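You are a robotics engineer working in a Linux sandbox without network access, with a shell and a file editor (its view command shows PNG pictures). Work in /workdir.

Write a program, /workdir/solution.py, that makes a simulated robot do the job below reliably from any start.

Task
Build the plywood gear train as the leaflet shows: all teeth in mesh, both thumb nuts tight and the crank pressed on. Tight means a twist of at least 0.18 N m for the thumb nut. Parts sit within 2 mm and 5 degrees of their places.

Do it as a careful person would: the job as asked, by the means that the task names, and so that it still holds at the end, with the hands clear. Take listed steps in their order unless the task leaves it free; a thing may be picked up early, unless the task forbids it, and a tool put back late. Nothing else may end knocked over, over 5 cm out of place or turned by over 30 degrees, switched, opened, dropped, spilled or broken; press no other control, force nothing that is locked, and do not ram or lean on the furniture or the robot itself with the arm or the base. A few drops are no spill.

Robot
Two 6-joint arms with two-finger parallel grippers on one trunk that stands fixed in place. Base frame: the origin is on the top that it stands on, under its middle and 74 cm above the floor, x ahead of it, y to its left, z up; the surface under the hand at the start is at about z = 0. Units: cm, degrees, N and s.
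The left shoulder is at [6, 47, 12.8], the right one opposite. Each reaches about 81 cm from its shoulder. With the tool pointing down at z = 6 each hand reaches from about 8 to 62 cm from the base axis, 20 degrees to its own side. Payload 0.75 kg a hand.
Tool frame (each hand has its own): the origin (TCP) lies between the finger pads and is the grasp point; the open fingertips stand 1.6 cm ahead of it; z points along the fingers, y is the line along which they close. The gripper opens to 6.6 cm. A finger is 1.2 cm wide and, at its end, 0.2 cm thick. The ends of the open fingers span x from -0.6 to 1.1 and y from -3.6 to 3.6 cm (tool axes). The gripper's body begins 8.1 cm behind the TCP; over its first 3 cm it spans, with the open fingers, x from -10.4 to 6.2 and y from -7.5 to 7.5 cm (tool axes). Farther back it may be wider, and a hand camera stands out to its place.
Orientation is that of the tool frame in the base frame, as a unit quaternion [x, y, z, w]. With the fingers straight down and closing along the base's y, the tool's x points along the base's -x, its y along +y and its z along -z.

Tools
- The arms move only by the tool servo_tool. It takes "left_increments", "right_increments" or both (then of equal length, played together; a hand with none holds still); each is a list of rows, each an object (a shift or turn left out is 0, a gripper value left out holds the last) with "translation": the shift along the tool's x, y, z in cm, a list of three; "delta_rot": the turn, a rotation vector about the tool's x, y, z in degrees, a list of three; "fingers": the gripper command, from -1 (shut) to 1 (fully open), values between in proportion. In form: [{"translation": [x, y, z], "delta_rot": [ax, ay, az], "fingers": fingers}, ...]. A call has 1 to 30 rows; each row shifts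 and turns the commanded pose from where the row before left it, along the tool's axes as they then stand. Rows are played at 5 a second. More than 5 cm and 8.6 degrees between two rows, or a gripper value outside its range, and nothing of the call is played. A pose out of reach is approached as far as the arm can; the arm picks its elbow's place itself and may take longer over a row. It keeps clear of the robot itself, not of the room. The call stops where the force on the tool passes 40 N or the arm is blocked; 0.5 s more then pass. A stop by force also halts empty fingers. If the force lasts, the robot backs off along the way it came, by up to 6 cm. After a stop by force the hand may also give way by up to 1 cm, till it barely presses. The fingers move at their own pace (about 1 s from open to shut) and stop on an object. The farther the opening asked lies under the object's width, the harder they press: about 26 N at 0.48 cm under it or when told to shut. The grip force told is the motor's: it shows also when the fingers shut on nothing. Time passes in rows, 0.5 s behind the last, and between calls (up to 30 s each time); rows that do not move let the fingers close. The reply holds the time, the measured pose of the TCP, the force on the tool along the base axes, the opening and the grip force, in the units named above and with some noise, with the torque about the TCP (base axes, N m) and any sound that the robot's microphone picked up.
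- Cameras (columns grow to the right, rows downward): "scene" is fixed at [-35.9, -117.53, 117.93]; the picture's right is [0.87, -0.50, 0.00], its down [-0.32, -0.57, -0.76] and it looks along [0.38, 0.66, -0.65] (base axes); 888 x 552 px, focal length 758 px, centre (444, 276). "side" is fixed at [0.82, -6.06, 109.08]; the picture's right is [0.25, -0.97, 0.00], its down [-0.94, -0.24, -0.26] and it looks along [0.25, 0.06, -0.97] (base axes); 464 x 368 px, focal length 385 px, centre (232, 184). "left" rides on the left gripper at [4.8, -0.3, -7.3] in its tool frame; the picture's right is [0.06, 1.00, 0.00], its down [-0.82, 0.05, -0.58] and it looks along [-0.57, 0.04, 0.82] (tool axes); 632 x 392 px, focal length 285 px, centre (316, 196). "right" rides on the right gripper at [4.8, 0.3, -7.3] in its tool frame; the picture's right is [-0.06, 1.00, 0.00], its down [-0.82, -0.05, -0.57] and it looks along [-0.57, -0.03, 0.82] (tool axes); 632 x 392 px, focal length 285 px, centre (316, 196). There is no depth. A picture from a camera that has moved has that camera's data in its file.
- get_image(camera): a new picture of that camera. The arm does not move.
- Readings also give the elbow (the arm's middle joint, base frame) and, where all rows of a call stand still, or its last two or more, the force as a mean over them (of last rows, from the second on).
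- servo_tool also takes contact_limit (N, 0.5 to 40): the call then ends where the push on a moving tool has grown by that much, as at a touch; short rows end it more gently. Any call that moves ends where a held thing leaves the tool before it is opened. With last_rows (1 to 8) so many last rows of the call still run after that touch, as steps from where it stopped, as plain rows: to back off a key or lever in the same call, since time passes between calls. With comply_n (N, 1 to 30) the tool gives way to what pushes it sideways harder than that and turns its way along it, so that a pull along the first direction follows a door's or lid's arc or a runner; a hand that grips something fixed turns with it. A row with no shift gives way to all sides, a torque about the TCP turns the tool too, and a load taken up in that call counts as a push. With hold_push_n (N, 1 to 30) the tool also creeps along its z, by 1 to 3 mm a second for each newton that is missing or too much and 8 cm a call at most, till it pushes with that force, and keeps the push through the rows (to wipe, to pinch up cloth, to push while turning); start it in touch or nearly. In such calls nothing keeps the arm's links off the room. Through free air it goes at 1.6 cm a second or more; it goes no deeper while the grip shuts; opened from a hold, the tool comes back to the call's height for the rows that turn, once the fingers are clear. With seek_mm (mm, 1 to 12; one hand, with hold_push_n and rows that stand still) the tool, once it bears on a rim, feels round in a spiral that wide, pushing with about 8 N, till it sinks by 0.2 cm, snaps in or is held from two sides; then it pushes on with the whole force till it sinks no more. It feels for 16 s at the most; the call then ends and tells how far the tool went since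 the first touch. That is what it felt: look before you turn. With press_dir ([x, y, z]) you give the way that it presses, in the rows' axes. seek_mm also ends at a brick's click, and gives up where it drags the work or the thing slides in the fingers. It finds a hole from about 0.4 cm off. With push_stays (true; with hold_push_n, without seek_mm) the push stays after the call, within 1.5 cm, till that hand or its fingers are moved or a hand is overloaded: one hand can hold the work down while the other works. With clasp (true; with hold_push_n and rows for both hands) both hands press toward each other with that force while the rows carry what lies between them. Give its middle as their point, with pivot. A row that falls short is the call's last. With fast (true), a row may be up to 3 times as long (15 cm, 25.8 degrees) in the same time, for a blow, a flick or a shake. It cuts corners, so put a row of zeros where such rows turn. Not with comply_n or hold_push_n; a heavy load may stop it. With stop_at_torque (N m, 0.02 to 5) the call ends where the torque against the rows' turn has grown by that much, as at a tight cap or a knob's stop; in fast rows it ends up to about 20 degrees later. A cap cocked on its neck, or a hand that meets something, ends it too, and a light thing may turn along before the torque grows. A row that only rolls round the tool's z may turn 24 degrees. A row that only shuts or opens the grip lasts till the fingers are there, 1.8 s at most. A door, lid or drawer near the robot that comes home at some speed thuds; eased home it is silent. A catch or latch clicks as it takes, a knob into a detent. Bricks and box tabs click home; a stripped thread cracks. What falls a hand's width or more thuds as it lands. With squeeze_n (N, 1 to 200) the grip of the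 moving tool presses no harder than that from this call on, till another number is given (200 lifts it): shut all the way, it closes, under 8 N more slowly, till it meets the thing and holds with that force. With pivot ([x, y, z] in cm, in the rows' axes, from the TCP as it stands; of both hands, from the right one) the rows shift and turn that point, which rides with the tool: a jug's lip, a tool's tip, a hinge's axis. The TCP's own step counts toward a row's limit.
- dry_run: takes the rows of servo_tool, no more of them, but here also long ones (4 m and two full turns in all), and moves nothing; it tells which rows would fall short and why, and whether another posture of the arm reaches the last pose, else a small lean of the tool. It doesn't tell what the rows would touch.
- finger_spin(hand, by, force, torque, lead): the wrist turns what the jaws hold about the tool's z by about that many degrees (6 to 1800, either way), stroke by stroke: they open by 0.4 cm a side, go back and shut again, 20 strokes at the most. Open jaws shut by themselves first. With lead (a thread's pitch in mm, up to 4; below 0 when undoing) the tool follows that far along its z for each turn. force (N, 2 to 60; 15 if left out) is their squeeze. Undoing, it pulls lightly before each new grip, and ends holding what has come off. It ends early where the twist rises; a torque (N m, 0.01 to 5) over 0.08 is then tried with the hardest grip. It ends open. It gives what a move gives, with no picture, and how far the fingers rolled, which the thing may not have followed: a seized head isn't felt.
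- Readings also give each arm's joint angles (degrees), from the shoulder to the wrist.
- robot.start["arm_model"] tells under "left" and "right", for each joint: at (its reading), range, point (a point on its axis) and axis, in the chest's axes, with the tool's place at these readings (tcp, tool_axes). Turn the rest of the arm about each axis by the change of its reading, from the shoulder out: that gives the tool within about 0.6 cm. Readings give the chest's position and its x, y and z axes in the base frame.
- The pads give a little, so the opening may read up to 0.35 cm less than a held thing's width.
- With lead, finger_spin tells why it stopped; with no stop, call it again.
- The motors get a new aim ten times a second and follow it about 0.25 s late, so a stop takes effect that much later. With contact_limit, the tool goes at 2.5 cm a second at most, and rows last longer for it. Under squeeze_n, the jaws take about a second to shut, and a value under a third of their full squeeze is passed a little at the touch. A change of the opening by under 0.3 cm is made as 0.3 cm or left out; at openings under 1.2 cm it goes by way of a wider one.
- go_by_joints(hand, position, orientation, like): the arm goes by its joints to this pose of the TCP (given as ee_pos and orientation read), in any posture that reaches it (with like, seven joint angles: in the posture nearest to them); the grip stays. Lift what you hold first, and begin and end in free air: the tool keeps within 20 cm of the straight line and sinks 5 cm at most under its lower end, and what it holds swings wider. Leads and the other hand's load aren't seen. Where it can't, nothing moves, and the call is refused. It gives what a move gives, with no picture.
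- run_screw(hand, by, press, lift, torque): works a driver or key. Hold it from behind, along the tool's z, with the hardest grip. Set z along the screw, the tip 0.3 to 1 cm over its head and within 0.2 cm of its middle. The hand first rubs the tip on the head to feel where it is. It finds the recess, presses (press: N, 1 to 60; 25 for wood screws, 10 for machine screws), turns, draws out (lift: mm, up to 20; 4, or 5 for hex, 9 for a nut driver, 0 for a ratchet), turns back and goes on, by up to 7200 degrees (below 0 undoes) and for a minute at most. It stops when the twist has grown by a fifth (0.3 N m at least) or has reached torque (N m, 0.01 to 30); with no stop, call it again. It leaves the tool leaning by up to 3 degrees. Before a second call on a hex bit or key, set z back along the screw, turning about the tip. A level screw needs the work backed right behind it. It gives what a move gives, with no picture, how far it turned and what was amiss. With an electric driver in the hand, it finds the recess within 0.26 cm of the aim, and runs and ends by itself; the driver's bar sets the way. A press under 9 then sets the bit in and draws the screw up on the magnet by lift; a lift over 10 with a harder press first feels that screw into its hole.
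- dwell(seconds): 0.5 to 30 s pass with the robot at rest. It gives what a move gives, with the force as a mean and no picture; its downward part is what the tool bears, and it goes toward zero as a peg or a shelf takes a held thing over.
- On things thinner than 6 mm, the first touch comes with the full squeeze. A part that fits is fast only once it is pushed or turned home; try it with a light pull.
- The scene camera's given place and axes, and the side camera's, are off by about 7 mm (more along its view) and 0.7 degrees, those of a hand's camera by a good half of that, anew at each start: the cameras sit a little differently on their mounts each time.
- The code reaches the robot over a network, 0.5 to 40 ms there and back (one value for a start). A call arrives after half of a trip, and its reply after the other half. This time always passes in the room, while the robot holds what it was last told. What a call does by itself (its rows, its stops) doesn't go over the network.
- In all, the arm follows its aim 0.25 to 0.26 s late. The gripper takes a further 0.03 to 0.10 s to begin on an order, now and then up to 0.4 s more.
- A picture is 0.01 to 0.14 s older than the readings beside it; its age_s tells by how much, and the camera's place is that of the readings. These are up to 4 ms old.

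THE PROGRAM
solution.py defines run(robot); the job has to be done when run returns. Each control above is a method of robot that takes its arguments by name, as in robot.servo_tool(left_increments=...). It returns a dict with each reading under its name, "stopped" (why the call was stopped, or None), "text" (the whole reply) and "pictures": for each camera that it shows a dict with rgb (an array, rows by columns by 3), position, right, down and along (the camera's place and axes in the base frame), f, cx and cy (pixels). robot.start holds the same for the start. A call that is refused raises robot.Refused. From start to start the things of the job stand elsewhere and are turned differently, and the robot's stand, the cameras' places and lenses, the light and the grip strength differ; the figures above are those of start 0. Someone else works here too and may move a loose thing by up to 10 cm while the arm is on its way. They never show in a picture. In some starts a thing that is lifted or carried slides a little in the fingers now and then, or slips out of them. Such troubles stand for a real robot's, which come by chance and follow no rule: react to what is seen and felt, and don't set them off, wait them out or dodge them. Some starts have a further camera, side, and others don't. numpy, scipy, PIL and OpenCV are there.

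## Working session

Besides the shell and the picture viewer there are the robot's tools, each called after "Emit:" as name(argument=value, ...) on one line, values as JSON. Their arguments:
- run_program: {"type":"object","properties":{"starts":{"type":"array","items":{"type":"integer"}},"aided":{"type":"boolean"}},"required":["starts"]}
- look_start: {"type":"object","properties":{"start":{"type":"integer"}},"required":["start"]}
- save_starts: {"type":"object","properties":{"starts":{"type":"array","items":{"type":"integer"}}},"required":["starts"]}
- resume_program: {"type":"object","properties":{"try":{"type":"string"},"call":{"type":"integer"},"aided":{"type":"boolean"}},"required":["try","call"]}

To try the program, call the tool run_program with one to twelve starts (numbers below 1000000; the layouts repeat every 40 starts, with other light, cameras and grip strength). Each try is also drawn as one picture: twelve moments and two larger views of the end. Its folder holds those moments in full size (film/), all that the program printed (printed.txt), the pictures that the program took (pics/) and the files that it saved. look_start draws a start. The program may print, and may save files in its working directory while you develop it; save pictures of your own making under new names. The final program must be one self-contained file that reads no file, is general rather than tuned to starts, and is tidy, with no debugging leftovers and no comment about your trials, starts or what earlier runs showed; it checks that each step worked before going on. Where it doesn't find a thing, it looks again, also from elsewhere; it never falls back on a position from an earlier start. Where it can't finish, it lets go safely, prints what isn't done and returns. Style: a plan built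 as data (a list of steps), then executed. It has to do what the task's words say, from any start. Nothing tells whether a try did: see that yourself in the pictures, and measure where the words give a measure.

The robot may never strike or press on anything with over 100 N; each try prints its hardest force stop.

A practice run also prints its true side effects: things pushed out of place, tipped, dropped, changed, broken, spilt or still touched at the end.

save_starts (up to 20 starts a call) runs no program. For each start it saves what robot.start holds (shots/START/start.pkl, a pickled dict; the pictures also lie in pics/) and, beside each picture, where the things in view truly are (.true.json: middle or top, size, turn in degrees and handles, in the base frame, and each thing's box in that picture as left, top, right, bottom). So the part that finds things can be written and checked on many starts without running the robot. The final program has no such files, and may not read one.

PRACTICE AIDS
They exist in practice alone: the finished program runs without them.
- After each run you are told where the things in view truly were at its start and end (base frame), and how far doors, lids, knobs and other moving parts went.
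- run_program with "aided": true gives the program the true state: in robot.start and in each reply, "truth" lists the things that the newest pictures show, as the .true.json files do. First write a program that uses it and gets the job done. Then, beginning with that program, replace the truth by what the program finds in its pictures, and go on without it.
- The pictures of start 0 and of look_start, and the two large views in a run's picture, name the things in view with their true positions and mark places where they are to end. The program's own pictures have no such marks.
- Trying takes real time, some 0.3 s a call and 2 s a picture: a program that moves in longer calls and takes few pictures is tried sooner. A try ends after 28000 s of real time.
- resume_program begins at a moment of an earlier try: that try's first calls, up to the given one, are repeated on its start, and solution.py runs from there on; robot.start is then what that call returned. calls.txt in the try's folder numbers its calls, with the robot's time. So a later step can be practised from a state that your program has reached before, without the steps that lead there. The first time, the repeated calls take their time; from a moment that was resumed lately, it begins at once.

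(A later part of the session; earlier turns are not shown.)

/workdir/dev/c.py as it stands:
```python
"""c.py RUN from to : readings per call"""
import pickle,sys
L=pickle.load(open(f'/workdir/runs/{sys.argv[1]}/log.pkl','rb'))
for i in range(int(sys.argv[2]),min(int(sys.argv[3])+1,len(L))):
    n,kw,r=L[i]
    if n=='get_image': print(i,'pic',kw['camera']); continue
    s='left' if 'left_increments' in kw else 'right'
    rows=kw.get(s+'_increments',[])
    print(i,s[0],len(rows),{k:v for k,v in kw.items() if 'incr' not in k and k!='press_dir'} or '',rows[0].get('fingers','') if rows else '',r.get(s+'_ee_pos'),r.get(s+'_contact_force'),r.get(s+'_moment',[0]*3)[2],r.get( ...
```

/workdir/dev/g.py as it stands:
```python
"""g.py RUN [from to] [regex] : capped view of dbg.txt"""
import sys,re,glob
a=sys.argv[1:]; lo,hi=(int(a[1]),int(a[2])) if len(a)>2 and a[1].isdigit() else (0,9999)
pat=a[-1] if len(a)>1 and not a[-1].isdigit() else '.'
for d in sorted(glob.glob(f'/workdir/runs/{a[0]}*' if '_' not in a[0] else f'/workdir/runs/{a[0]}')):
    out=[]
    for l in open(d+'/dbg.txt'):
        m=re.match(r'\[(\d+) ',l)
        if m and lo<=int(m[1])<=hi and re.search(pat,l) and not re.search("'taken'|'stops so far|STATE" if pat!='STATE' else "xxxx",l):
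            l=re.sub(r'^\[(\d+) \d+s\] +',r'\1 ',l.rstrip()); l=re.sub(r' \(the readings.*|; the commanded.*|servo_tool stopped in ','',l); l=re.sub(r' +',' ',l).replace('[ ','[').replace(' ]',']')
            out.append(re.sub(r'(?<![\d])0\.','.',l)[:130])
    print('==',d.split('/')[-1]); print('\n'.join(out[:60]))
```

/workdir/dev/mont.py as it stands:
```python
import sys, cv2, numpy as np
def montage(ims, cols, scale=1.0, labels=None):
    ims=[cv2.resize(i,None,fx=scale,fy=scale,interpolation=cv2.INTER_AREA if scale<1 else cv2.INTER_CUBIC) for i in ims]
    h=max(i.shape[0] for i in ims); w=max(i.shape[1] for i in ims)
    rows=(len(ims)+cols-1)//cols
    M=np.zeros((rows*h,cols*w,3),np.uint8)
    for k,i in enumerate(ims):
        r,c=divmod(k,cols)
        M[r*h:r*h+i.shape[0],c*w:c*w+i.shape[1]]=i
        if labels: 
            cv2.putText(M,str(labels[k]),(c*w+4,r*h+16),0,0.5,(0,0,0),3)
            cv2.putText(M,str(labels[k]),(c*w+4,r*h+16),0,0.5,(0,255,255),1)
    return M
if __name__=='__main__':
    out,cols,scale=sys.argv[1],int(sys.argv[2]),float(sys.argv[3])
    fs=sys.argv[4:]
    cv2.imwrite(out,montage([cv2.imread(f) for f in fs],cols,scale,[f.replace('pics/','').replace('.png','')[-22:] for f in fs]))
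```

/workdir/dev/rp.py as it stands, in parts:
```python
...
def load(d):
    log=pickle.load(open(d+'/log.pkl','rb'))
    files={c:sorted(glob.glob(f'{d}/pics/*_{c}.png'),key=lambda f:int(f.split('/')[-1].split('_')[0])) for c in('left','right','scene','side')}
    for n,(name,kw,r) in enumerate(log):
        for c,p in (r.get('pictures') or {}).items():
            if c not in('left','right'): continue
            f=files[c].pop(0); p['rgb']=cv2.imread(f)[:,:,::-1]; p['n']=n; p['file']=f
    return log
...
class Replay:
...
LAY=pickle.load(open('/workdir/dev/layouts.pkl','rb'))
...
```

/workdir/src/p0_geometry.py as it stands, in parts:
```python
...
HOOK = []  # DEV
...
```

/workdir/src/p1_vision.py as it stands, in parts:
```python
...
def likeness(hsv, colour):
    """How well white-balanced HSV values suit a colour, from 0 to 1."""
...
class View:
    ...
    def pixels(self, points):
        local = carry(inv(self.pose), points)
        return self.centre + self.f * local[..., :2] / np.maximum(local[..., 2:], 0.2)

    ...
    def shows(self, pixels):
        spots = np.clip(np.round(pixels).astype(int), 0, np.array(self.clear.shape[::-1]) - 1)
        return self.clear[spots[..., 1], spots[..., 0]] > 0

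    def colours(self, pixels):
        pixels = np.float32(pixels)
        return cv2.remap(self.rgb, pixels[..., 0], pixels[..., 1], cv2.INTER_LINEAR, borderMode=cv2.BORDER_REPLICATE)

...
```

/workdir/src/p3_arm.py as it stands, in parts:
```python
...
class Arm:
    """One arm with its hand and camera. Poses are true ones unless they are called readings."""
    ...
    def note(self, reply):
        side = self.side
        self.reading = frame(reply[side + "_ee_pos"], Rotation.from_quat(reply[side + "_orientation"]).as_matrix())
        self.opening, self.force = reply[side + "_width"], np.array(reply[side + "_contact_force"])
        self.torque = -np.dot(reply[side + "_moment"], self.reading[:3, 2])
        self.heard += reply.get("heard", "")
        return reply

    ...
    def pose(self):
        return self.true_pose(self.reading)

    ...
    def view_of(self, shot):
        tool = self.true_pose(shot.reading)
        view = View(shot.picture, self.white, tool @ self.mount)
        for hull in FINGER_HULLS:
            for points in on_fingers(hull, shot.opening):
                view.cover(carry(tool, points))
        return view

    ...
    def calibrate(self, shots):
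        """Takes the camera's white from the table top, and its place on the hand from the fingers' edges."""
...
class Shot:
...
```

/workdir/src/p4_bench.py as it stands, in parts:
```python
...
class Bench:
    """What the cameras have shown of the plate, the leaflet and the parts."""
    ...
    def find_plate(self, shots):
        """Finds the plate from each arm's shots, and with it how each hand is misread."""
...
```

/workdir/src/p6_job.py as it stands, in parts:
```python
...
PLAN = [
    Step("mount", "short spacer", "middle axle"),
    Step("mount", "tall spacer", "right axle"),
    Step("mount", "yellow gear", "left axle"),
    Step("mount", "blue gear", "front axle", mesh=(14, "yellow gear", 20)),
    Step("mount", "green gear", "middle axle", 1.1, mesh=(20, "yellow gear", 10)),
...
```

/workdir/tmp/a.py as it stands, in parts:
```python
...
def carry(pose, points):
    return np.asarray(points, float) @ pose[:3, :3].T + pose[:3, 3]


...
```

Emit:
run_program(starts=[1,4,7,8])

```text
start 1: the program ran to its end; ended at 764 s after 383 calls; force stops 0; side effects: none; picture: runs/022_start1/film.png
truly, at the start (base frame, cm): short spacer middle [20.9, 10.5, 0.6], turned 145.0 degrees; tall spacer middle [31.6, 35.8, 1.1], turned -173.0 degrees; black pillar middle [41.6, -38.2, 2.1], turned 44.0 degrees; black pillar middle [35.1, -38.2, 2.1], turned 46.0 degrees; blue gear middle [38.6, 32.8, 2.2], turned -124.0 degrees; yellow gear middle [45.4, 49.6, 0.9], turned 146.0 degrees; green gear middle [20.3, 33.6, 0.9], turned -23.0 degrees; red gear middle [28.7, -24.9, 0.9], turned 48.0 degrees; gear bridge middle [47.1, 11.7, 1.7], turned -67.0 degrees; thumb nut middle [37.3, -22.4, 0.7], turned 175.0 degrees; thumb nut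 middle [19.0, -42.2, 0.7], turned 152.0 degrees; orange crank middle [46.1, -6.6, 1.0], turned 116.0 degrees; bridge rest middle [47.1, 11.7, 0.7], turned -67.0 degrees; leaflet middle [65.7, -2.1, 13.3], turned -92.0 degrees
truly, at the end (base frame, cm): short spacer middle [20.9, 10.5, 0.6], turned 145.0 degrees; tall spacer middle [31.6, 35.8, 1.1], turned -173.0 degrees; black pillar middle [35.0, -6.2, 3.9], turned 56.0 degrees; black pillar middle [35.0, 16.2, 3.9], turned 69.0 degrees; blue gear middle [29.1, 7.1, 4.0], turned -152.0 degrees; yellow gear middle [45.4, 49.6, 0.9], turned 146.0 degrees; green gear middle [20.3, 33.6, 0.9], turned -23.0 degrees; red gear middle [28.7, -24.9, 0.9], turned 48.0 degrees; gear bridge middle [35.0, 4.9, 6.2], turned -90.0 degrees; thumb nut middle [35.0, 16.2, 7.2], turned -152.0 degrees; thumb nut middle [35.0, -6.2, 7.2], turned 170.0 degrees; orange crank middle [46.1, -6.6, 1.0], turned 116.0 degrees
Stopped, because no way was found to bring the crank. Not done: mount the crank on the shaft; press the crank on the shaft
4 troubles

start 4: the program ran to its end; ended at 846 s after 477 calls; force stops 0; side effects: none; picture: runs/022_start4/film.png
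truly, at the start (base frame, cm): short spacer middle [14.7, 2.7, 0.6], turned 139.0 degrees; tall spacer middle [11.4, 18.1, 1.1], turned 50.0 degrees; black pillar middle [26.3, -8.9, 2.1], turned 82.0 degrees; black pillar middle [4.1, -27.5, 2.1], turned 56.0 degrees; blue gear middle [47.6, 28.6, 2.2], turned 51.0 degrees; yellow gear middle [38.4, 44.1, 0.9], turned 145.0 degrees; green gear middle [4.6, 26.7, 0.9], turned -104.0 degrees; red gear middle [44.1, -14.7, 0.9], turned 127.0 degrees; gear bridge middle [41.6, 5.5, 1.7], turned -94.0 degrees; thumb nut middle [22.9, -16.7, 0.7], turned -26.0 degrees; thumb nut middle [28.7, -35.3, 0.7], turned -142.0 degrees; orange crank middle [13.4, -3.5, 1.0], turned 158.0 degrees; bridge rest middle [41.6, 5.5, 0.7], turned -94.0 degrees; leaflet middle [65.0, 3.4, 13.3], turned -87.0 degrees
truly, at the end (base frame, cm): short spacer middle [14.7, 2.7, 0.6], turned 139.0 degrees; tall spacer middle [11.4, 18.1, 1.1], turned 50.0 degrees; black pillar middle [30.0, 21.2, 3.9], turned 94.0 degrees; black pillar middle [30.0, -1.2, 3.9], turned 56.0 degrees; blue gear middle [24.1, 12.1, 4.0], turned 14.0 degrees; yellow gear middle [38.4, 44.1, 0.9], turned 145.0 degrees; green gear middle [4.6, 26.7, 0.9], turned -104.0 degrees; red gear middle [44.1, -14.7, 0.9], turned 127.0 degrees; gear bridge middle [30.0, 10.0, 6.2], turned -90.0 degrees; thumb nut middle [30.0, 21.2, 7.2], turned 19.0 degrees; thumb nut middle [30.0, -1.2, 7.2], turned -62.0 degrees; orange crank middle [12.1, -8.2, 1.0], turned 111.0 degrees
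Stopped, because the crank does not stay in its place. Not done: mount the crank on the shaft; press the crank on the shaft
0 troubles

start 7: the program ran to its end; ended at 65 s after 36 calls; force stops 0; side effects: none; picture: runs/022_start7/film.png
truly, at the start (base frame, cm): short spacer middle [44.6, 17.3, 0.6], turned -83.0 degrees; tall spacer middle [33.8, 30.7, 1.1], turned -144.0 degrees; black pillar middle [29.7, -19.6, 2.1], turned -45.0 degrees; black pillar middle [45.5, 2.1, 2.1], turned -99.0 degrees; blue gear middle [46.2, 45.6, 2.2], turned 8.0 degrees; yellow gear middle [25.1, 36.8, 0.9], turned -107.0 degrees; green gear middle [1.1, 30.9, 0.9], turned 81.0 degrees; red gear middle [49.5, -14.8, 0.9], turned -23.0 degrees; gear bridge middle [39.2, 9.2, 1.7], turned -96.0 degrees; thumb nut middle [11.8, -35.7, 0.7], turned -114.0 degrees; thumb nut middle [30.6, -33.0, 0.7], turned -44.0 degrees; orange crank middle [14.3, -26.1, 1.0], turned 31.0 degrees; bridge rest middle [39.2, 9.2, 0.7], turned -96.0 degrees; leaflet middle [61.5, 17.7, 13.3], turned -93.0 degrees
truly, at the end (base frame, cm): short spacer middle [44.6, 17.3, 0.6], turned -83.0 degrees; tall spacer middle [33.8, 30.7, 1.1], turned -144.0 degrees; black pillar middle [29.7, -19.6, 2.1], turned -45.0 degrees; black pillar middle [45.5, 2.1, 2.1], turned -99.0 degrees; blue gear middle [46.2, 45.6, 2.2], turned 8.0 degrees; yellow gear middle [25.1, 36.8, 0.9], turned -107.0 degrees; green gear middle [1.1, 30.9, 0.9], turned 81.0 degrees; red gear middle [49.5, -14.8, 0.9], turned -23.0 degrees; gear bridge middle [39.2, 9.2, 1.7], turned -96.0 degrees; thumb nut middle [11.8, -35.7, 0.7], turned -114.0 degrees; thumb nut middle [30.6, -33.0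, 0.7], turned -44.0 degrees; orange crank middle [14.3, -26.1, 1.0], turned 31.0 degrees; bridge rest middle [39.2, 9.2, 0.7], turned -96.0 degrees
Stopped, because the plate was not found. Not done: mount the blue gear on the front axle; mount the pillar on the left stud; mount the pillar on the right stud; mount the bridge on the studs; mount the thumb nut on the left stud; tighten the thumb nut on the left stud; mount the thumb nut on the right stud; tighten the thumb nut on the right stud; mount the crank on the shaft; press the crank on the shaft
0 troubles

start 8: the program ran to its end; ended at 783 s after 442 calls; force stops 1, the hardest at 41 N; side effects: none; picture: runs/022_start8/film.png
truly, at the start (base frame, cm): short spacer middle [13.0, 0.6, 0.6], turned 52.0 degrees; tall spacer middle [39.4, 19.8, 1.1], turned -117.0 degrees; black pillar middle [18.9, -32.0, 2.1], turned -133.0 degrees; black pillar middle [16.4, 5.6, 2.1], turned 81.0 degrees; blue gear middle [28.7, 29.6, 2.2], turned 33.0 degrees; yellow gear middle [9.5, 16.5, 0.9], turned 44.0 degrees; green gear middle [27.5, 43.8, 0.9], turned -134.0 degrees; red gear middle [34.9, -20.3, 0.9], turned -108.0 degrees; gear bridge middle [41.0, -0.8, 1.7], turned -95.0 degrees; thumb nut middle [22.4, -12.2, 0.7], turned 128.0 degrees; thumb nut middle [4.0, -31.6, 0.7], turned 52.0 degrees; orange crank middle [33.2, -10.6, 1.0], turned -70.0 degrees; bridge rest middle [41.0, -0.8, 0.7], turned -95.0 degrees; leaflet middle [62.6, 21.8, 13.3], turned -101.0 degrees
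truly, at the end (base frame, cm): short spacer middle [13.0, 0.6, 0.6], turned 52.0 degrees; tall spacer middle [39.4, 19.8, 1.1], turned -117.0 degrees; black pillar middle [30.0, -1.2, 3.9], turned -134.0 degrees; black pillar middle [30.0, 21.2, 3.9], turned 82.0 degrees; blue gear middle [24.1, 12.1, 4.0], turned 36.0 degrees; yellow gear middle [9.5, 16.5, 0.9], turned 44.0 degrees; green gear middle [27.5, 43.8, 0.9], turned -134.0 degrees; red gear middle [34.9, -20.3, 0.9], turned -108.0 degrees; gear bridge middle [30.0, 10.0, 6.2], turned -90.0 degrees; thumb nut middle [30.0, 21.2, 7.2], turned 173.0 degrees; thumb nut middle [30.0, -1.2, 7.2], turned 21.0 degrees; orange crank middle [24.1, 10.9, 6.3], turned -90.0 degrees; leaflet middle [62.6, 21.8, 13.3], turned -101.0 degrees
1 troubles
```

```bash
cd /workdir; python dev/g.py 022_start1 'stroke|twist|TROUBLE|STOPPED.*force|REACH' | cut -c1-70 | awk '/ twist /{printf "%s/%s ",$3,$5; next}{print}' | head -50; python dev/g.py 022_start8 'twisted|TROUBLE|STOPPED.*force|REACH|press|hub|HEARD|inspect|transfer'
```

```text
== 022_start1
212 stroke .13 .13 .09 149 2.68 28.0 .0
217 stroke .14 .12 .14 150 2.68 27.7 .0
223 stroke .15 .13 .1 149 2.68 27.9 .0
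229 stroke .15 .11 .13 149 2.7 28.1 .0
234 stroke .18 .18 .1 150 2.68 28.0 .0
239 stroke .21 .1 .11 149 2.7 27.9 .0
244 stroke .27 -.35 .13 67 2.68 27.9 .08
.46/2.68 .44/2.66 .4/2.68 .39/2.68 .42/2.7 .46/2.7 254 twisted .36 .1041655219377084
303 stroke .22 .11 .08 150 2.64 28.0 .0
309 stroke .32 .17 .08 149 2.68 27.8 .0
316 stroke .27 .09 .1 150 2.68 28.2 .0
323 stroke .21 .14 .09 150 2.68 28.1 .0
332 stroke .27 .1 .06 149 2.7 27.4 .0
341 stroke .05 .11 .04 150 2.68 28.4 .0
350 stroke .18 -.23 .05 50 2.7 27.9 .08
.33/2.7 .36/2.68 .31/2.68 .27/2.68 .35/2.68 .43/2.68 363 twisted .36 .06971482724140701
366 TROUBLE no way was found to bring the crank
371 TROUBLE no way was found to bring the crank
376 TROUBLE no way was found to bring the crank
381 TROUBLE no way was found to bring the crank
== 022_start8
22 transfer mount the blue gear on the front axle left 0 .6 True
47 inspect 114 .77 [.02 .02 -.11 .17 .24 -.21]
47 transfer mount the pillar on the left stud left 0 .2 True
73 inspect 93 .9 [-.03 -.04 -.1 -.24 -.2 -.]
73 transfer mount the pillar on the right stud right 0 .9 True
101 inspect 89 .88 [-.01 -.01 -.13 -.01 -.24 -.]
101 transfer mount the bridge on the studs left 10 4.3 True
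138 inspect 240 1.0 [. .01 .02 .33 .05 .22]
138 transfer mount the thumb nut on the left stud right 0 1.2 False
150 transfer mount the thumb nut on the left stud left 0 .7 True
174 inspect 89 .93 [-.05 .02 .56 .07 -.19 3.82]
223 twisted .41 .10779387676879634
226 inspect 93 .97 [-.04 .01 .01 -.04 -.12 9.12]
226 transfer mount the thumb nut on the right stud right -12 2.1 False
238 transfer mount the thumb nut on the right stud right 0 .7 True
258 inspect 90 .94 [.08 .03 .49 -.26 .34 -3.24]
278 twisted .86 .08071301584316228
281 inspect 81 .99 [. .02 .58 -.04 -.17 11.22]
304 twisted .49 .14585401542446438
307 inspect 81 .98 [.06 -.01 .57 .13 .1 -1.43]
330 twisted .25 .3200288366237537
332 STOPPED row 4 (right hand): the force on the tool passed its limit at 41 N
332 TROUBLE the right arm was stopped: stopped in row 4 (right hand): the force on the tool passed its limit at 41 N
387 twisted .38 .11887394909776694
390 inspect 80 .83 [-.01 -.01 .01 -.05 -.14 -6.06]
390 transfer mount the crank on the shaft right -30 10.5 False
404 transfer mount the crank on the shaft left 0 6.0 True
429 inspect 140 .89 [.02 -.04 .07 .03 .07 .19]
435 on hub [.03 -.02 1.22] [.7 -3.3 11.1] 1.56
436 press 10 [.03 -.02 1.22] [-1.2 -2.6 12.7] 1.56
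437 press 14 [.02 -.03 1.21] [-.8 . 15.6] 1.56
438 press 18 [.03 -.02 1.2] [-1.7 2.6 19.1] 1.56
439 HEARD {'heard': 'snap'}
439 press 22 [.03 -.07 1.15] [-4.8 5.8 25.] 1.56 snap
441 inspect 122 .87 [-.01 -.01 -.05 .16 -.04 .]
```

```bash
cd /workdir; python dev/g.py 022_start4 'twisted|TROUBLE|STOPPED.*force|REACH|press|hub|HEARD|transfer'; python dev/g.py 022_start4 380 480 'refit|hold|closed'
```

```text
== 022_start4
22 transfer mount the blue gear on the front axle left 0 .5 True
46 transfer mount the pillar on the left stud left 20 2.8 True
70 transfer mount the pillar on the right stud right 0 1.2 True
90 transfer mount the bridge on the studs left 0 2.3 True
156 transfer mount the thumb nut on the left stud right 10 2.1 False
172 transfer mount the thumb nut on the left stud left 0 .6 True
261 twisted .41 .06007286623216099
264 transfer mount the thumb nut on the right stud right 0 1.8 True
346 twisted .35 .1007682454595725
349 transfer mount the crank on the shaft right 0 2.2 False
365 transfer mount the crank on the shaft right 0 2.4 False
377 transfer mount the crank on the shaft right 0 2.4 False
391 transfer mount the crank on the shaft right 0 3.3 False
403 transfer mount the crank on the shaft right 0 2.4 False
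416 transfer mount the crank on the shaft right 0 2.4 False
431 transfer mount the crank on the shaft right 0 2.9 False
447 transfer mount the crank on the shaft right 0 1.5 False
461 transfer mount the crank on the shaft right 0 .6 False
== 022_start4
381 refit 154 .92 [.03 .06 -.01 .32 .18 -.09] [10.86 -9.15 1.18]
385 closed 4.52 4.7
388 hold 130 .87 [.07 -.01 -.07 .26 .06 .08]
393 refit 147 .86 [-.03 -.02 .03 .27 -.22 .1] [11.13 -9.19 1.19]
395 refit 154 .91 [.05 .04 .03 .64 .39 -.15] [11.19 -9.16 1.22]
397 closed 4.54 4.7
400 hold 131 .87 [.1 .03 -.02 . .09 -.17]
405 refit 153 .89 [.02 -.06 -.01 .3 -.29 .07] [11.05 -9.16 1.2]
407 refit 153 .91 [.04 .05 . .58 .34 -.07] [11.08 -9.11 1.2]
410 closed 4.52 4.7
413 hold 131 .89 [.09 .07 -.05 -. -.03 -.19]
418 refit 152 .89 [-.16 -.04 -.12 .5 .02 .28] [10.88 -9.14 1.18]
420 refit 153 .91 [-. . .04 .63 .31 -.11] [10.88 -9.14 1.22]
425 closed 4.54 4.7
428 hold 133 .88 [.02 -.07 -.01 .27 -.07 .05]
433 refit 145 .85 [.06 -.11 -.11 .59 -.15 .22] [11.05 -9.26 1.15]
435 refit 147 .88 [.03 .06 .05 .97 .54 -.2] [11.08 -9.2 1.21]
440 closed 4.54 4.7
444 hold 109 .74 [.01 .11 -.03 .13 .03 -.04]
449 refit 142 .83 [-.01 .01 -.08 -.33 .63 -.09] [11.08 -9.29 1.15]
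451 refit 129 .77 [.04 .06 .02 -.86 -.01 -.32] [11.12 -9.23 1.17]
455 closed 4.54 4.7
458 hold 111 .74 [.08 -.06 -.05 .09 . .02]
463 refit 142 .83 [-.37 -.07 .06 -.26 .12 -.46] [10.65 -9.4 1.31]
465 refit 147 .88 [.19 .05 -.04 -.59 -.6 -.04] [10.84 -9.35 1.26]
470 closed 4.52 4.7
473 hold 109 .72 [-.01 -.36 -.05 .27 -.24 -1.]
```

```bash
cd /workdir
python dev/g.py 022_start8 238 345 'stroke|twist|TROUBLE|STOPPED|sink|seek|hold|inspect' | cut -c1-64 | awk '/ twist /{printf "%s/%s ",$3,$5; next}{print}'; python dev/c.py 022_start8 250 276; cat dev/n1.py | head -30; cat dev/sv.py
```

```text
== 022_start8
250 hold 78 .92 [-.12 . -.01 .03 .06 -.07]
252 hold 78 .92 [.01 . -.01 -.06 .04 .15]
253 sink .14 [.04 -.01] [2. 3. 2.1]
254 sink -.04 [.02 .03] [.7 3.1 10.2]
258 inspect 90 .94 [.08 .03 .49 -.26 .34 -3.24]
264 STOPPED row 2 (right hand): the torque grew by the amount as
264 stroke .12 -.83 .13 -147 2.57 33.4 .08
.72/2.57 .77/2.57 .94/2.57 .11/2.57 .2/2.55 .12/2.57 278 twisted .86 .08071301584316228
281 inspect 81 .99 [. .02 .58 -.04 -.17 11.22]
290 STOPPED row 2 (right hand): the torque grew by the amount as
290 stroke .0 -.7 .27 -154 2.6 34.3 .08
.63/2.6 .41/2.6 .27/2.6 .28/2.57 .38/2.57 .33/2.57 304 twisted .49 .14585401542446438
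307 inspect 81 .98 [.06 -.01 .57 .13 .1 -1.43]
316 STOPPED row 2 (right hand): the torque grew by the amount as
316 stroke -.02 -1.17 .55 -159 2.57 33.3 .08
.46/2.65 .46/2.65 .52/2.65 .52/2.65 .54/2.65 .57/2.65 330 twisted .25 .3200288366237537
332 STOPPED row 4 (right hand): the force on the tool passed its
332 TROUBLE the right arm was stopped: stopped in row 4 (right h
343 stroke .15 .16 .12 149 2.68 32.6 .0
250 pic right
251 r 3   [29.55, -1.17, 9.7] [2.6, 4.4, 2.0] 0.11 2.65 32.8  
252 pic right
253 r 5   [29.56, -1.19, 9.22] [2.0, 3.0, 2.1] 0.16 2.65 33.0  
254 r 6   [29.54, -1.15, 9.04] [0.7, 3.1, 10.2] 0.04 2.65 33.2  
255 r 12 {'stop_at_torque': 0.08}  [29.72, -0.53, 8.97] [-1.0, 0.8, 2.4] 0.14 2.65 33.2  
256 r 1  0.2575757575757578 [29.55, -1.0, 8.45] [0.1, 1.4, 3.0] 0.11 4.13 0.1  
257 r 4   [29.62, -0.94, 11.4] [-0.9, -0.5, -4.3] 0.08 4.13 0.0  
258 pic right
259 r 1  0.28787878787878785 [29.62, -0.96, 11.46] [-0.5, 0.8, -4.9] 0.09 4.13 0.0  
260 r 14   [29.84, -0.83, 11.91] [2.9, 8.0, -0.4] -0.13 4.13 0.0  
261 r 6   [29.77, -0.84, 8.31] [1.4, 1.4, 4.1] 0.15 4.13 0.0  
262 r 1  -1.0 [29.76, -0.86, 8.17] [-2.4, -4.7, 0.9] 0.14 2.57 32.9  
263 r 2   [29.76, -0.86, 8.18] [-4.9, -10.1, -6.0] -0.03 2.57 33.4  
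264 r 25 {'stop_at_torque': 0.08}  [29.76, -0.86, 8.17] [-0.5, 2.8, 1.1] -0.84 2.57 33.4 e commanded pose is now the measured one 
265 r 1  0.28787878787878785 [30.19, -1.49, 8.18] [2.7, 0.3, 5.1] -0.04 4.19 0.1  
266 r 1   [30.19, -1.5, 8.18] [2.7, 0.6, 6.6] -0.03 4.19 0.1  
267 r 8   [30.21, -1.48, 8.19] [-7.0, -17.9, 0.6] 0.12 4.19 0.1  
268 r 9   [30.23, -1.46, 8.2] [-8.9, -21.1, 0.3] 0.21 4.19 0.0  
269 r 9   [30.24, -1.44, 8.2] [-2.5, -10.2, 2.3] 0.48 4.16 0.0  
270 r 11   [30.23, -1.47, 8.19] [7.5, 7.7, 2.6] 0.36 4.21 0.1  
271 r 1  -1.0 [29.76, -0.86, 8.16] [4.8, 5.2, -0.7] 0.08 2.57 33.3  
272 r 2   [29.76, -0.86, 8.15] [1.6, 6.7, 3.1] -0.49 2.57 33.2  
273 r 2   [29.76, -0.86, 8.15] [3.9, 4.2, 2.5] 0.74 2.57 32.9  
274 r 2   [29.76, -0.86, 8.15] [5.3, 7.1, 4.6] 0.79 2.57 33.3  
275 r 2   [29.75, -0.86, 8.15] [3.2, 1.6, 1.1] 0.96 2.57 33.0  
276 r 2   [29.76, -0.86, 8.15] [1.7, 4.1, -0.1] 0.1 2.57 33.4  
from rp import *
import p6_job as J
from p6_job import *
import json
def state(folder, call):
    s=pickle.loads(pickle.load(open(f'/workdir/runs/{folder}/states.pkl','rb'))[call])
    class R: start=pickle.load(open('/workdir/shots/0/start.pkl','rb'))
    job=Job(R); b=job.bench; P=lambda p: Part(KINDS[p[0]],*p[1:])
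    b.plate,b.leaflet,b.rest,b.loose,b.mounted=s['plate'],s['leaflet'],s['rest'],[P(p) for p in s['loose']],[P(p) for p in s['mounted']]
    for a,d in zip(job.arms,s['arms']):
        a.misreading.__dict__.update(d['mis']); a.mount,a.white,a.aim,a.hold,a.held=d['mount'],d['white'],d['aim'],d['hold'],d['held'] and P(d['held'])
    return job
def shot_at(job,log,n):
    r=log[n][2]; side=log[n][1]['camera']; arm=job.arms[side=='right']
    k=n
    while side+'_ee_pos' not in log[k][2]: k-=1
    arm.note(log[k][2]); return arm,Shot(r['pictures'][side],arm.reading,arm.opening)
if __name__=='__main__':
    job=state('013_start18',169); log=load('/workdir/runs/013_start18')
    ims=[]
    for n in (143,145,152,158,160,168,179,190,201,203):
        arm,shot=shot_at(job,log,n); v=arm.view_of(shot)
        bl=sorted(v.blobs('yellow'),key=lambda b:np.hypot(*(b[0]-(316,170))))[0][0].astype(int)
        ims.append(cv2.resize(shot.picture['rgb'][max(0,bl[1]-65):bl[1]+65,bl[0]-65:bl[0]+65,::-1],(310,310),interpolation=cv2.INTER_CUBIC))
    cv2.imwrite('../tmp/m.png',montage(ims,5,1,None))
"""cached survey views: SV[start]=(bench, views, truth)"""
from rp import *
from p4_bench import *
import os
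def survey(s):
    f=f'/workdir/tmp/sv{s}.pkl'
    d=glob.glob(f'/workdir/runs/007_start{s}') or sorted(glob.glob(f'/workdir/runs/0*_start{s}'))
    R=Replay(d[0]); arms={h:Arm(R,h) for h in('left','right')}; shots=[]
    for h,a in arms.items(): shots.append((a,Shot(R.start['pictures'][h],a.reading,a.opening)))
    for name,kw,r in R.log[1:]:
        if name=='get_image':
            a=arms[kw['camera']]; shots.append((a,Shot(r['pictures'][a.side],a.reading,a.opening)))
        else: [a.note(r) for a in arms.values()]
    first=[shots[i] for i in (8,7,6,2,5,15,14,13,9,12)] if '007' in d[0] else shots[2:12]
    B=Bench()
    if not os.path.exists(f):
        for a in arms.values(): a.calibrate([x for b,x in first if b is a])
        B.find_plate({a:[x for b,x in first if b is a] for a in arms.values()})
        V=[B.locate(a,x) for a,x in first]; B.find_leaflet(V)
        pickle.dump((B.plate,B.leaflet,[(a.white,v.pose,v.clear) for (a,x),v in zip(first,V)]),open(f,'wb'))
    B.plate,B.leaflet,vs=pickle.load(open(f,'rb')); V=[]
    for (a,x),(w,p,c) in zip(first,vs): v=View(x.picture,w,p); v.clear=c; V.append(v)
    truth=[(NAME.get(t['name'],t['name']),np.array(t['centre'])) for t in LAY[s%40]['things']]
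    return B,V,truth
STARTS=list(range(12))+[15,18]
```

```bash
cd /workdir/dev; cat rp.py | head -40; cat > fp.py <<'E'
from rp import *
import p0_geometry as G
from p6_job import *
d=sys.argv[1]
R=Replay('/workdir/runs/'+d); arms={h:Arm(R,h) for h in('left','right')}; shots={a:[] for a in arms.values()}
for name,kw,r in R.log[1:]:
    if name=='get_image':
        a=arms[kw['camera']]; shots[a].append(Shot(r['pictures'][a.side],a.reading,a.opening))
    else: [a.note(r) for a in arms.values()]
ims=[]
def hook(tag,view,fit,kind):
    print(tag,fit.count,round(fit.support,2),fit.pose[:3,3].round(1))
    im=np.clip(view.rgb*150,0,255).astype(np.uint8)[...,::-1].copy()
    if hasattr(fit,'debug'):
        for p,h in zip(*fit.debug): cv2.circle(im,tuple(np.int32(p.round())),1,(0,255,0) if h else (0,0,255),-1)
    ims.append(im)
G.HOOK.append(hook)
n=int(sys.argv[2]) if len(sys.argv)>2 else 5
shots={a:s[:n] for a,s in shots.items()}
for a in shots: a.calibrate(shots[a][:5]); print(a.side,a.white)
B=Bench(); B.find_plate(shots); print(B.plate)
cv2.imwrite('../tmp/m.png',montage(ims,4,0.6,None))
E
python fp.py 022_start7 8
```

```text
import sys,pickle,glob,cv2,numpy as np
sys.path.insert(0,'/workdir/src'); sys.path.insert(0,'/workdir/dev')
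from mont import montage
np.set_printoptions(precision=2,suppress=True,linewidth=200)
def load(d):
    log=pickle.load(open(d+'/log.pkl','rb'))
    files={c:sorted(glob.glob(f'{d}/pics/*_{c}.png'),key=lambda f:int(f.split('/')[-1].split('_')[0])) for c in('left','right','scene','side')}
    for n,(name,kw,r) in enumerate(log):
        for c,p in (r.get('pictures') or {}).items():
            if c not in('left','right'): continue
            f=files[c].pop(0); p['rgb']=cv2.imread(f)[:,:,::-1]; p['n']=n; p['file']=f
    return log
class End(BaseException): pass
class Replay:
    class Refused(Exception): pass
    def __init__(s,d): s.log=load(d); s.start=s.log[0][2]; s.n=0
    def __getattr__(s,name):
        def call(**kw):
            s.n+=1
            if s.n>=len(s.log) or s.log[s.n][0]!=name: raise End(s.n)
            r=s.log[s.n][2]
            if 'refused' in r: raise s.Refused(r['refused'])
            return r
        return call
def draw(view,fits,s=2,gamma=0.8,crop=None):
    im=(np.clip(view.rgb[:,:,::-1]*0.48,0,1)**gamma*255).astype(np.uint8)
    im[view.clear==0]=im[view.clear==0]//2+np.uint8([50,0,0])
    im=cv2.resize(im,None,fx=s,fy=s,interpolation=cv2.INTER_CUBIC)
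    for f in fits:
        if not hasattr(f,'debug'): continue
        for p,h in zip(*f.debug):
            cv2.circle(im,tuple(np.round(((p+.5)*s-.5)*8).astype(int)),8,(0,255,0) if h else (255,0,255),-1,cv2.LINE_AA,3)
    if crop is not None:
        x,y,w,h=crop; x=int(np.clip(x-w/2,0,632-w));y=int(np.clip(y-h/2,0,392-h)); im=im[int(y*s):int((y+h)*s),int(x*s):int((x+w)*s)]
    return im
LAY=pickle.load(open('/workdir/dev/layouts.pkl','rb'))
NAME={'black pillar':'pillar','gear bridge':'bridge','orange crank':'crank'}
left [167.46 154.85 135.47]
right [190.01 174.87 154.15]
plate0 484 0.75 [27.4 46.5 25.5]
plate0 577 0.84 [28.4 33.4 25.6]
plate0 670 0.93 [26.9 20.1 25.7]
plate0 408 0.86 [22.1  6.6 25.8]
plate0 360 0.95 [11.1 23.2 25.7]
plate0 547 0.93 [30.5 13.8 25.2]
plate0 502 0.95 [18.3 10.2 25.9]
plate0 339 0.97 [12.   4.5 25.8]
None
```

View /workdir/tmp/m.png

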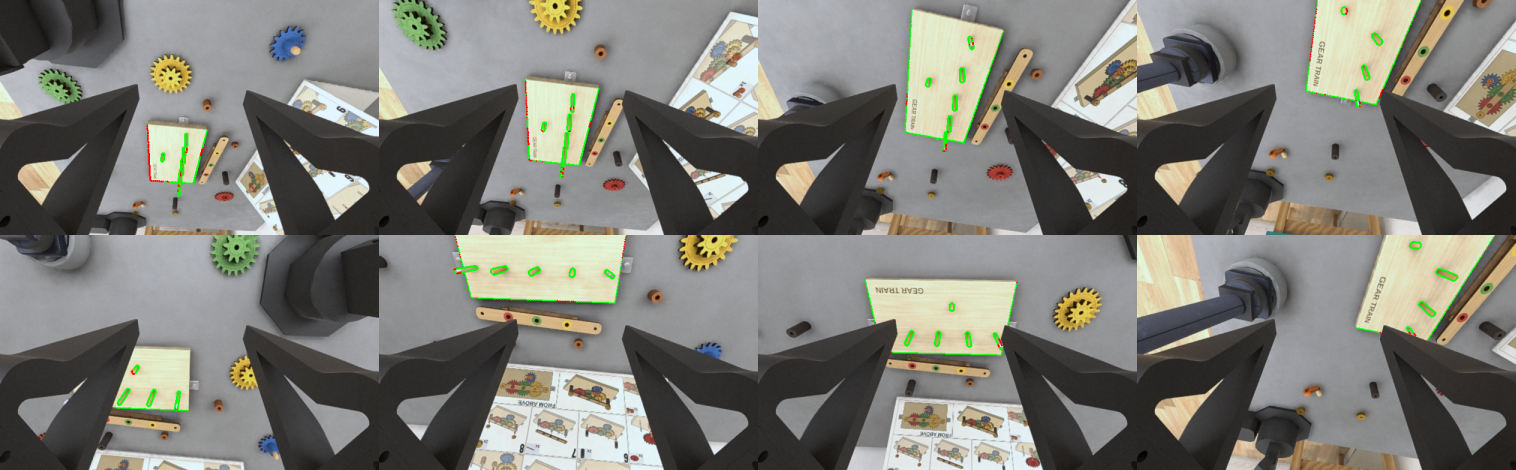

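```bash
cd /workdir/dev; cat > fp2.py <<'E'
exec(open('fp.py').read().split("ims=[]")[0])
a=arms['right']; a.calibrate(shots[a][:5]); ims=[]
for s in shots[a][:4]:
    v=a.view_of(s); hsv=cv2.cvtColor(v.rgb,cv2.COLOR_RGB2HSV)
    P=carry(LAY[int(d.split('start')[1])%40]['plate'],[(x,y,0) for x in(-8,-3,3) for y in(-9,0,9)])
    px=v.pixels(P).round().astype(int); ok=v.shows(px)
    print([(s.picture['rgb'][y,x].tolist(),hsv[y,x].round(2).tolist()) for (x,y) in px[ok][:3]])
    ims+= [s.picture['rgb'][...,::-1].copy(),np.uint8(255*likeness(hsv,'plate'))[...,None].repeat(3,2)]
cv2.imwrite('../tmp/m.png',montage(ims,4,0.55,None))
E
python fp2.py 022_start7 | cut -c1-260
```

```text
[([254, 253, 196], [99.44999694824219, 0.11999999731779099, 1.4500000476837158]), ([255, 254, 193], [91.16000366210938, 0.14000000059604645, 1.440000057220459]), ([255, 255, 209], [129.32000732421875, 0.07999999821186066, 1.4600000381469727])]
[([254, 253, 204], [114.80000305175781, 0.09000000357627869, 1.4500000476837158]), ([255, 255, 207], [115.66999816894531, 0.07999999821186066, 1.4500000476837158]), ([195, 181, 161], [216.52999877929688, 0.019999999552965164, 1.059999942779541])]
[([255, 255, 223], [168.77999877929688, 0.07999999821186066, 1.4600000381469727]), ([253, 253, 206], [124.05999755859375, 0.07999999821186066, 1.4500000476837158]), ([207, 192, 172], [226.36000061035156, 0.019999999552965164, 1.1100000143051147])]
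[([255, 253, 204], [99.38999938964844, 0.09000000357627869, 1.340000033378601]), ([255, 255, 217], [150.7100067138672, 0.07999999821186066, 1.4600000381469727]), ([201, 186, 167], [223.50999450683594, 0.019999999552965164, 1.0800000429153442])]
```

View /workdir/tmp/m.png

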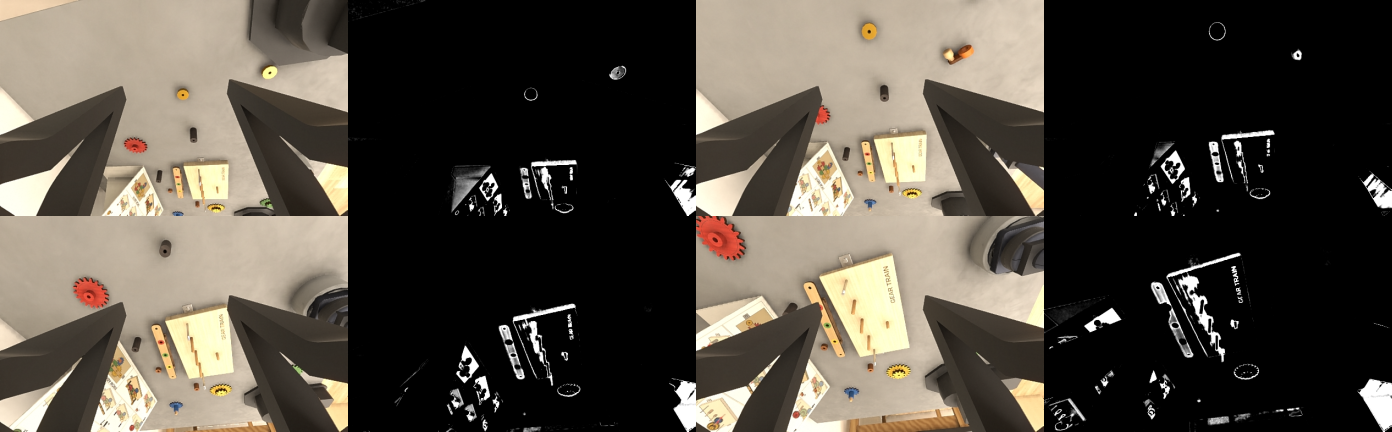

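```bash
cd /workdir/dev; cat > wb.py <<'E'
from rp import *
from p6_job import *
import os
rows=[]
for f in sorted(glob.glob('/workdir/shots/*/start.pkl'),key=lambda f:int(f.split('/')[-2])):
    s=int(f.split('/')[-2])
    class R: start=pickle.load(open(f,'rb'))
    for h in('left','right'):
        a=Arm(R,h); sh=Shot(R.start['pictures'][h],a.reading,a.opening); v=a.view_of(sh)
        T=np.array([[(x,y,0) for x in range(8,50)] for y in range(-40,40)],float); px=v.pixels(T)
        w=np.median(v.colours(px)[v.shows(px)],0)
        P=carry(LAY[s%40]['plate'],[[(x,y,0) for x in np.arange(-8,4,.5)] for y in np.arange(-11,12,.5)]); px=v.pixels(P); ok=v.shows(px)
        if ok.sum()<60: continue
        c=v.colours(px)[ok]; rows.append((s,h,w,np.median(c,0),(c>249).mean(0)))
rows.sort(key=lambda r:-r[3][2])
print(len(rows))
for r in rows[:14]+rows[-3:]: print(r[0],r[1][0],r[2].round(),r[3].round(),(r[3]/r[2]).round(2),r[4].round(1))
print(np.percentile([r[2] for r in rows],[0,10,50,90,100],axis=0))
print('unclipped ratio',np.percentile([r[3]/r[2] for r in rows if r[4].max()<.05],[0,50,100],axis=0))
E
python wb.py
```

```text
74
20 l [181. 176. 171.] [255. 252. 207.] [1.41 1.43 1.21] [0.9 0.6 0. ]
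30 r [156. 156. 158.] [252. 239. 202.] [1.62 1.53 1.28] [0.6 0.3 0. ]
11 l [162. 160. 156.] [253. 237. 194.] [1.57 1.49 1.25] [0.7 0.3 0. ]
5 r [153. 150. 146.] [253. 227. 187.] [1.65 1.52 1.28] [0.6 0.  0. ]
34 l [161. 154. 138.] [254. 236. 184.] [1.58 1.53 1.33] [0.8 0.  0. ]
34 r [172. 162. 147.] [255. 237. 182.] [1.48 1.46 1.24] [0.9 0.1 0. ]
28 l [181. 172. 156.] [254. 236. 181.] [1.4  1.37 1.16] [0.8 0.  0. ]
26 l [142. 148. 147.] [225. 215. 179.] [1.58 1.45 1.22] [0. 0. 0.]
11 r [163. 152. 144.] [251. 222. 178.] [1.54 1.46 1.24] [0.5 0.  0. ]
35 l [155. 143. 133.] [254. 224. 177.] [1.64 1.57 1.33] [0.7 0.  0. ]
25 l [156. 150. 133.] [253. 232. 175.] [1.62 1.55 1.31] [0.7 0.  0. ]
28 r [146. 140. 130.] [238. 220. 174.] [1.63 1.57 1.34] [0. 0. 0.]
7 l [163. 150. 130.] [254. 232. 171.] [1.56 1.54 1.31] [0.7 0.  0. ]
27 r [137. 140. 143.] [212. 201. 170.] [1.55 1.43 1.19] [0. 0. 0.]
10 l [117. 114. 101.] [192. 173. 130.] [1.65 1.51 1.29] [0. 0. 0.]
31 l [135. 121. 106.] [205. 171. 127.] [1.51 1.41 1.2 ] [0. 0. 0.]
26 r [95. 96. 94.] [160. 148. 119.] [1.68 1.54 1.27] [0. 0. 0.]
[[ 95.08  95.93  93.05]
 [114.23 112.41 103.58]
 [134.36 128.76 118.83]
 [156.84 150.3  143.57]
 [181.14 175.54 171.03]]
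unclipped ratio [[1.51 1.4  1.18]
 [1.65 1.53 1.29]
 [1.82 1.66 1.39]]
```

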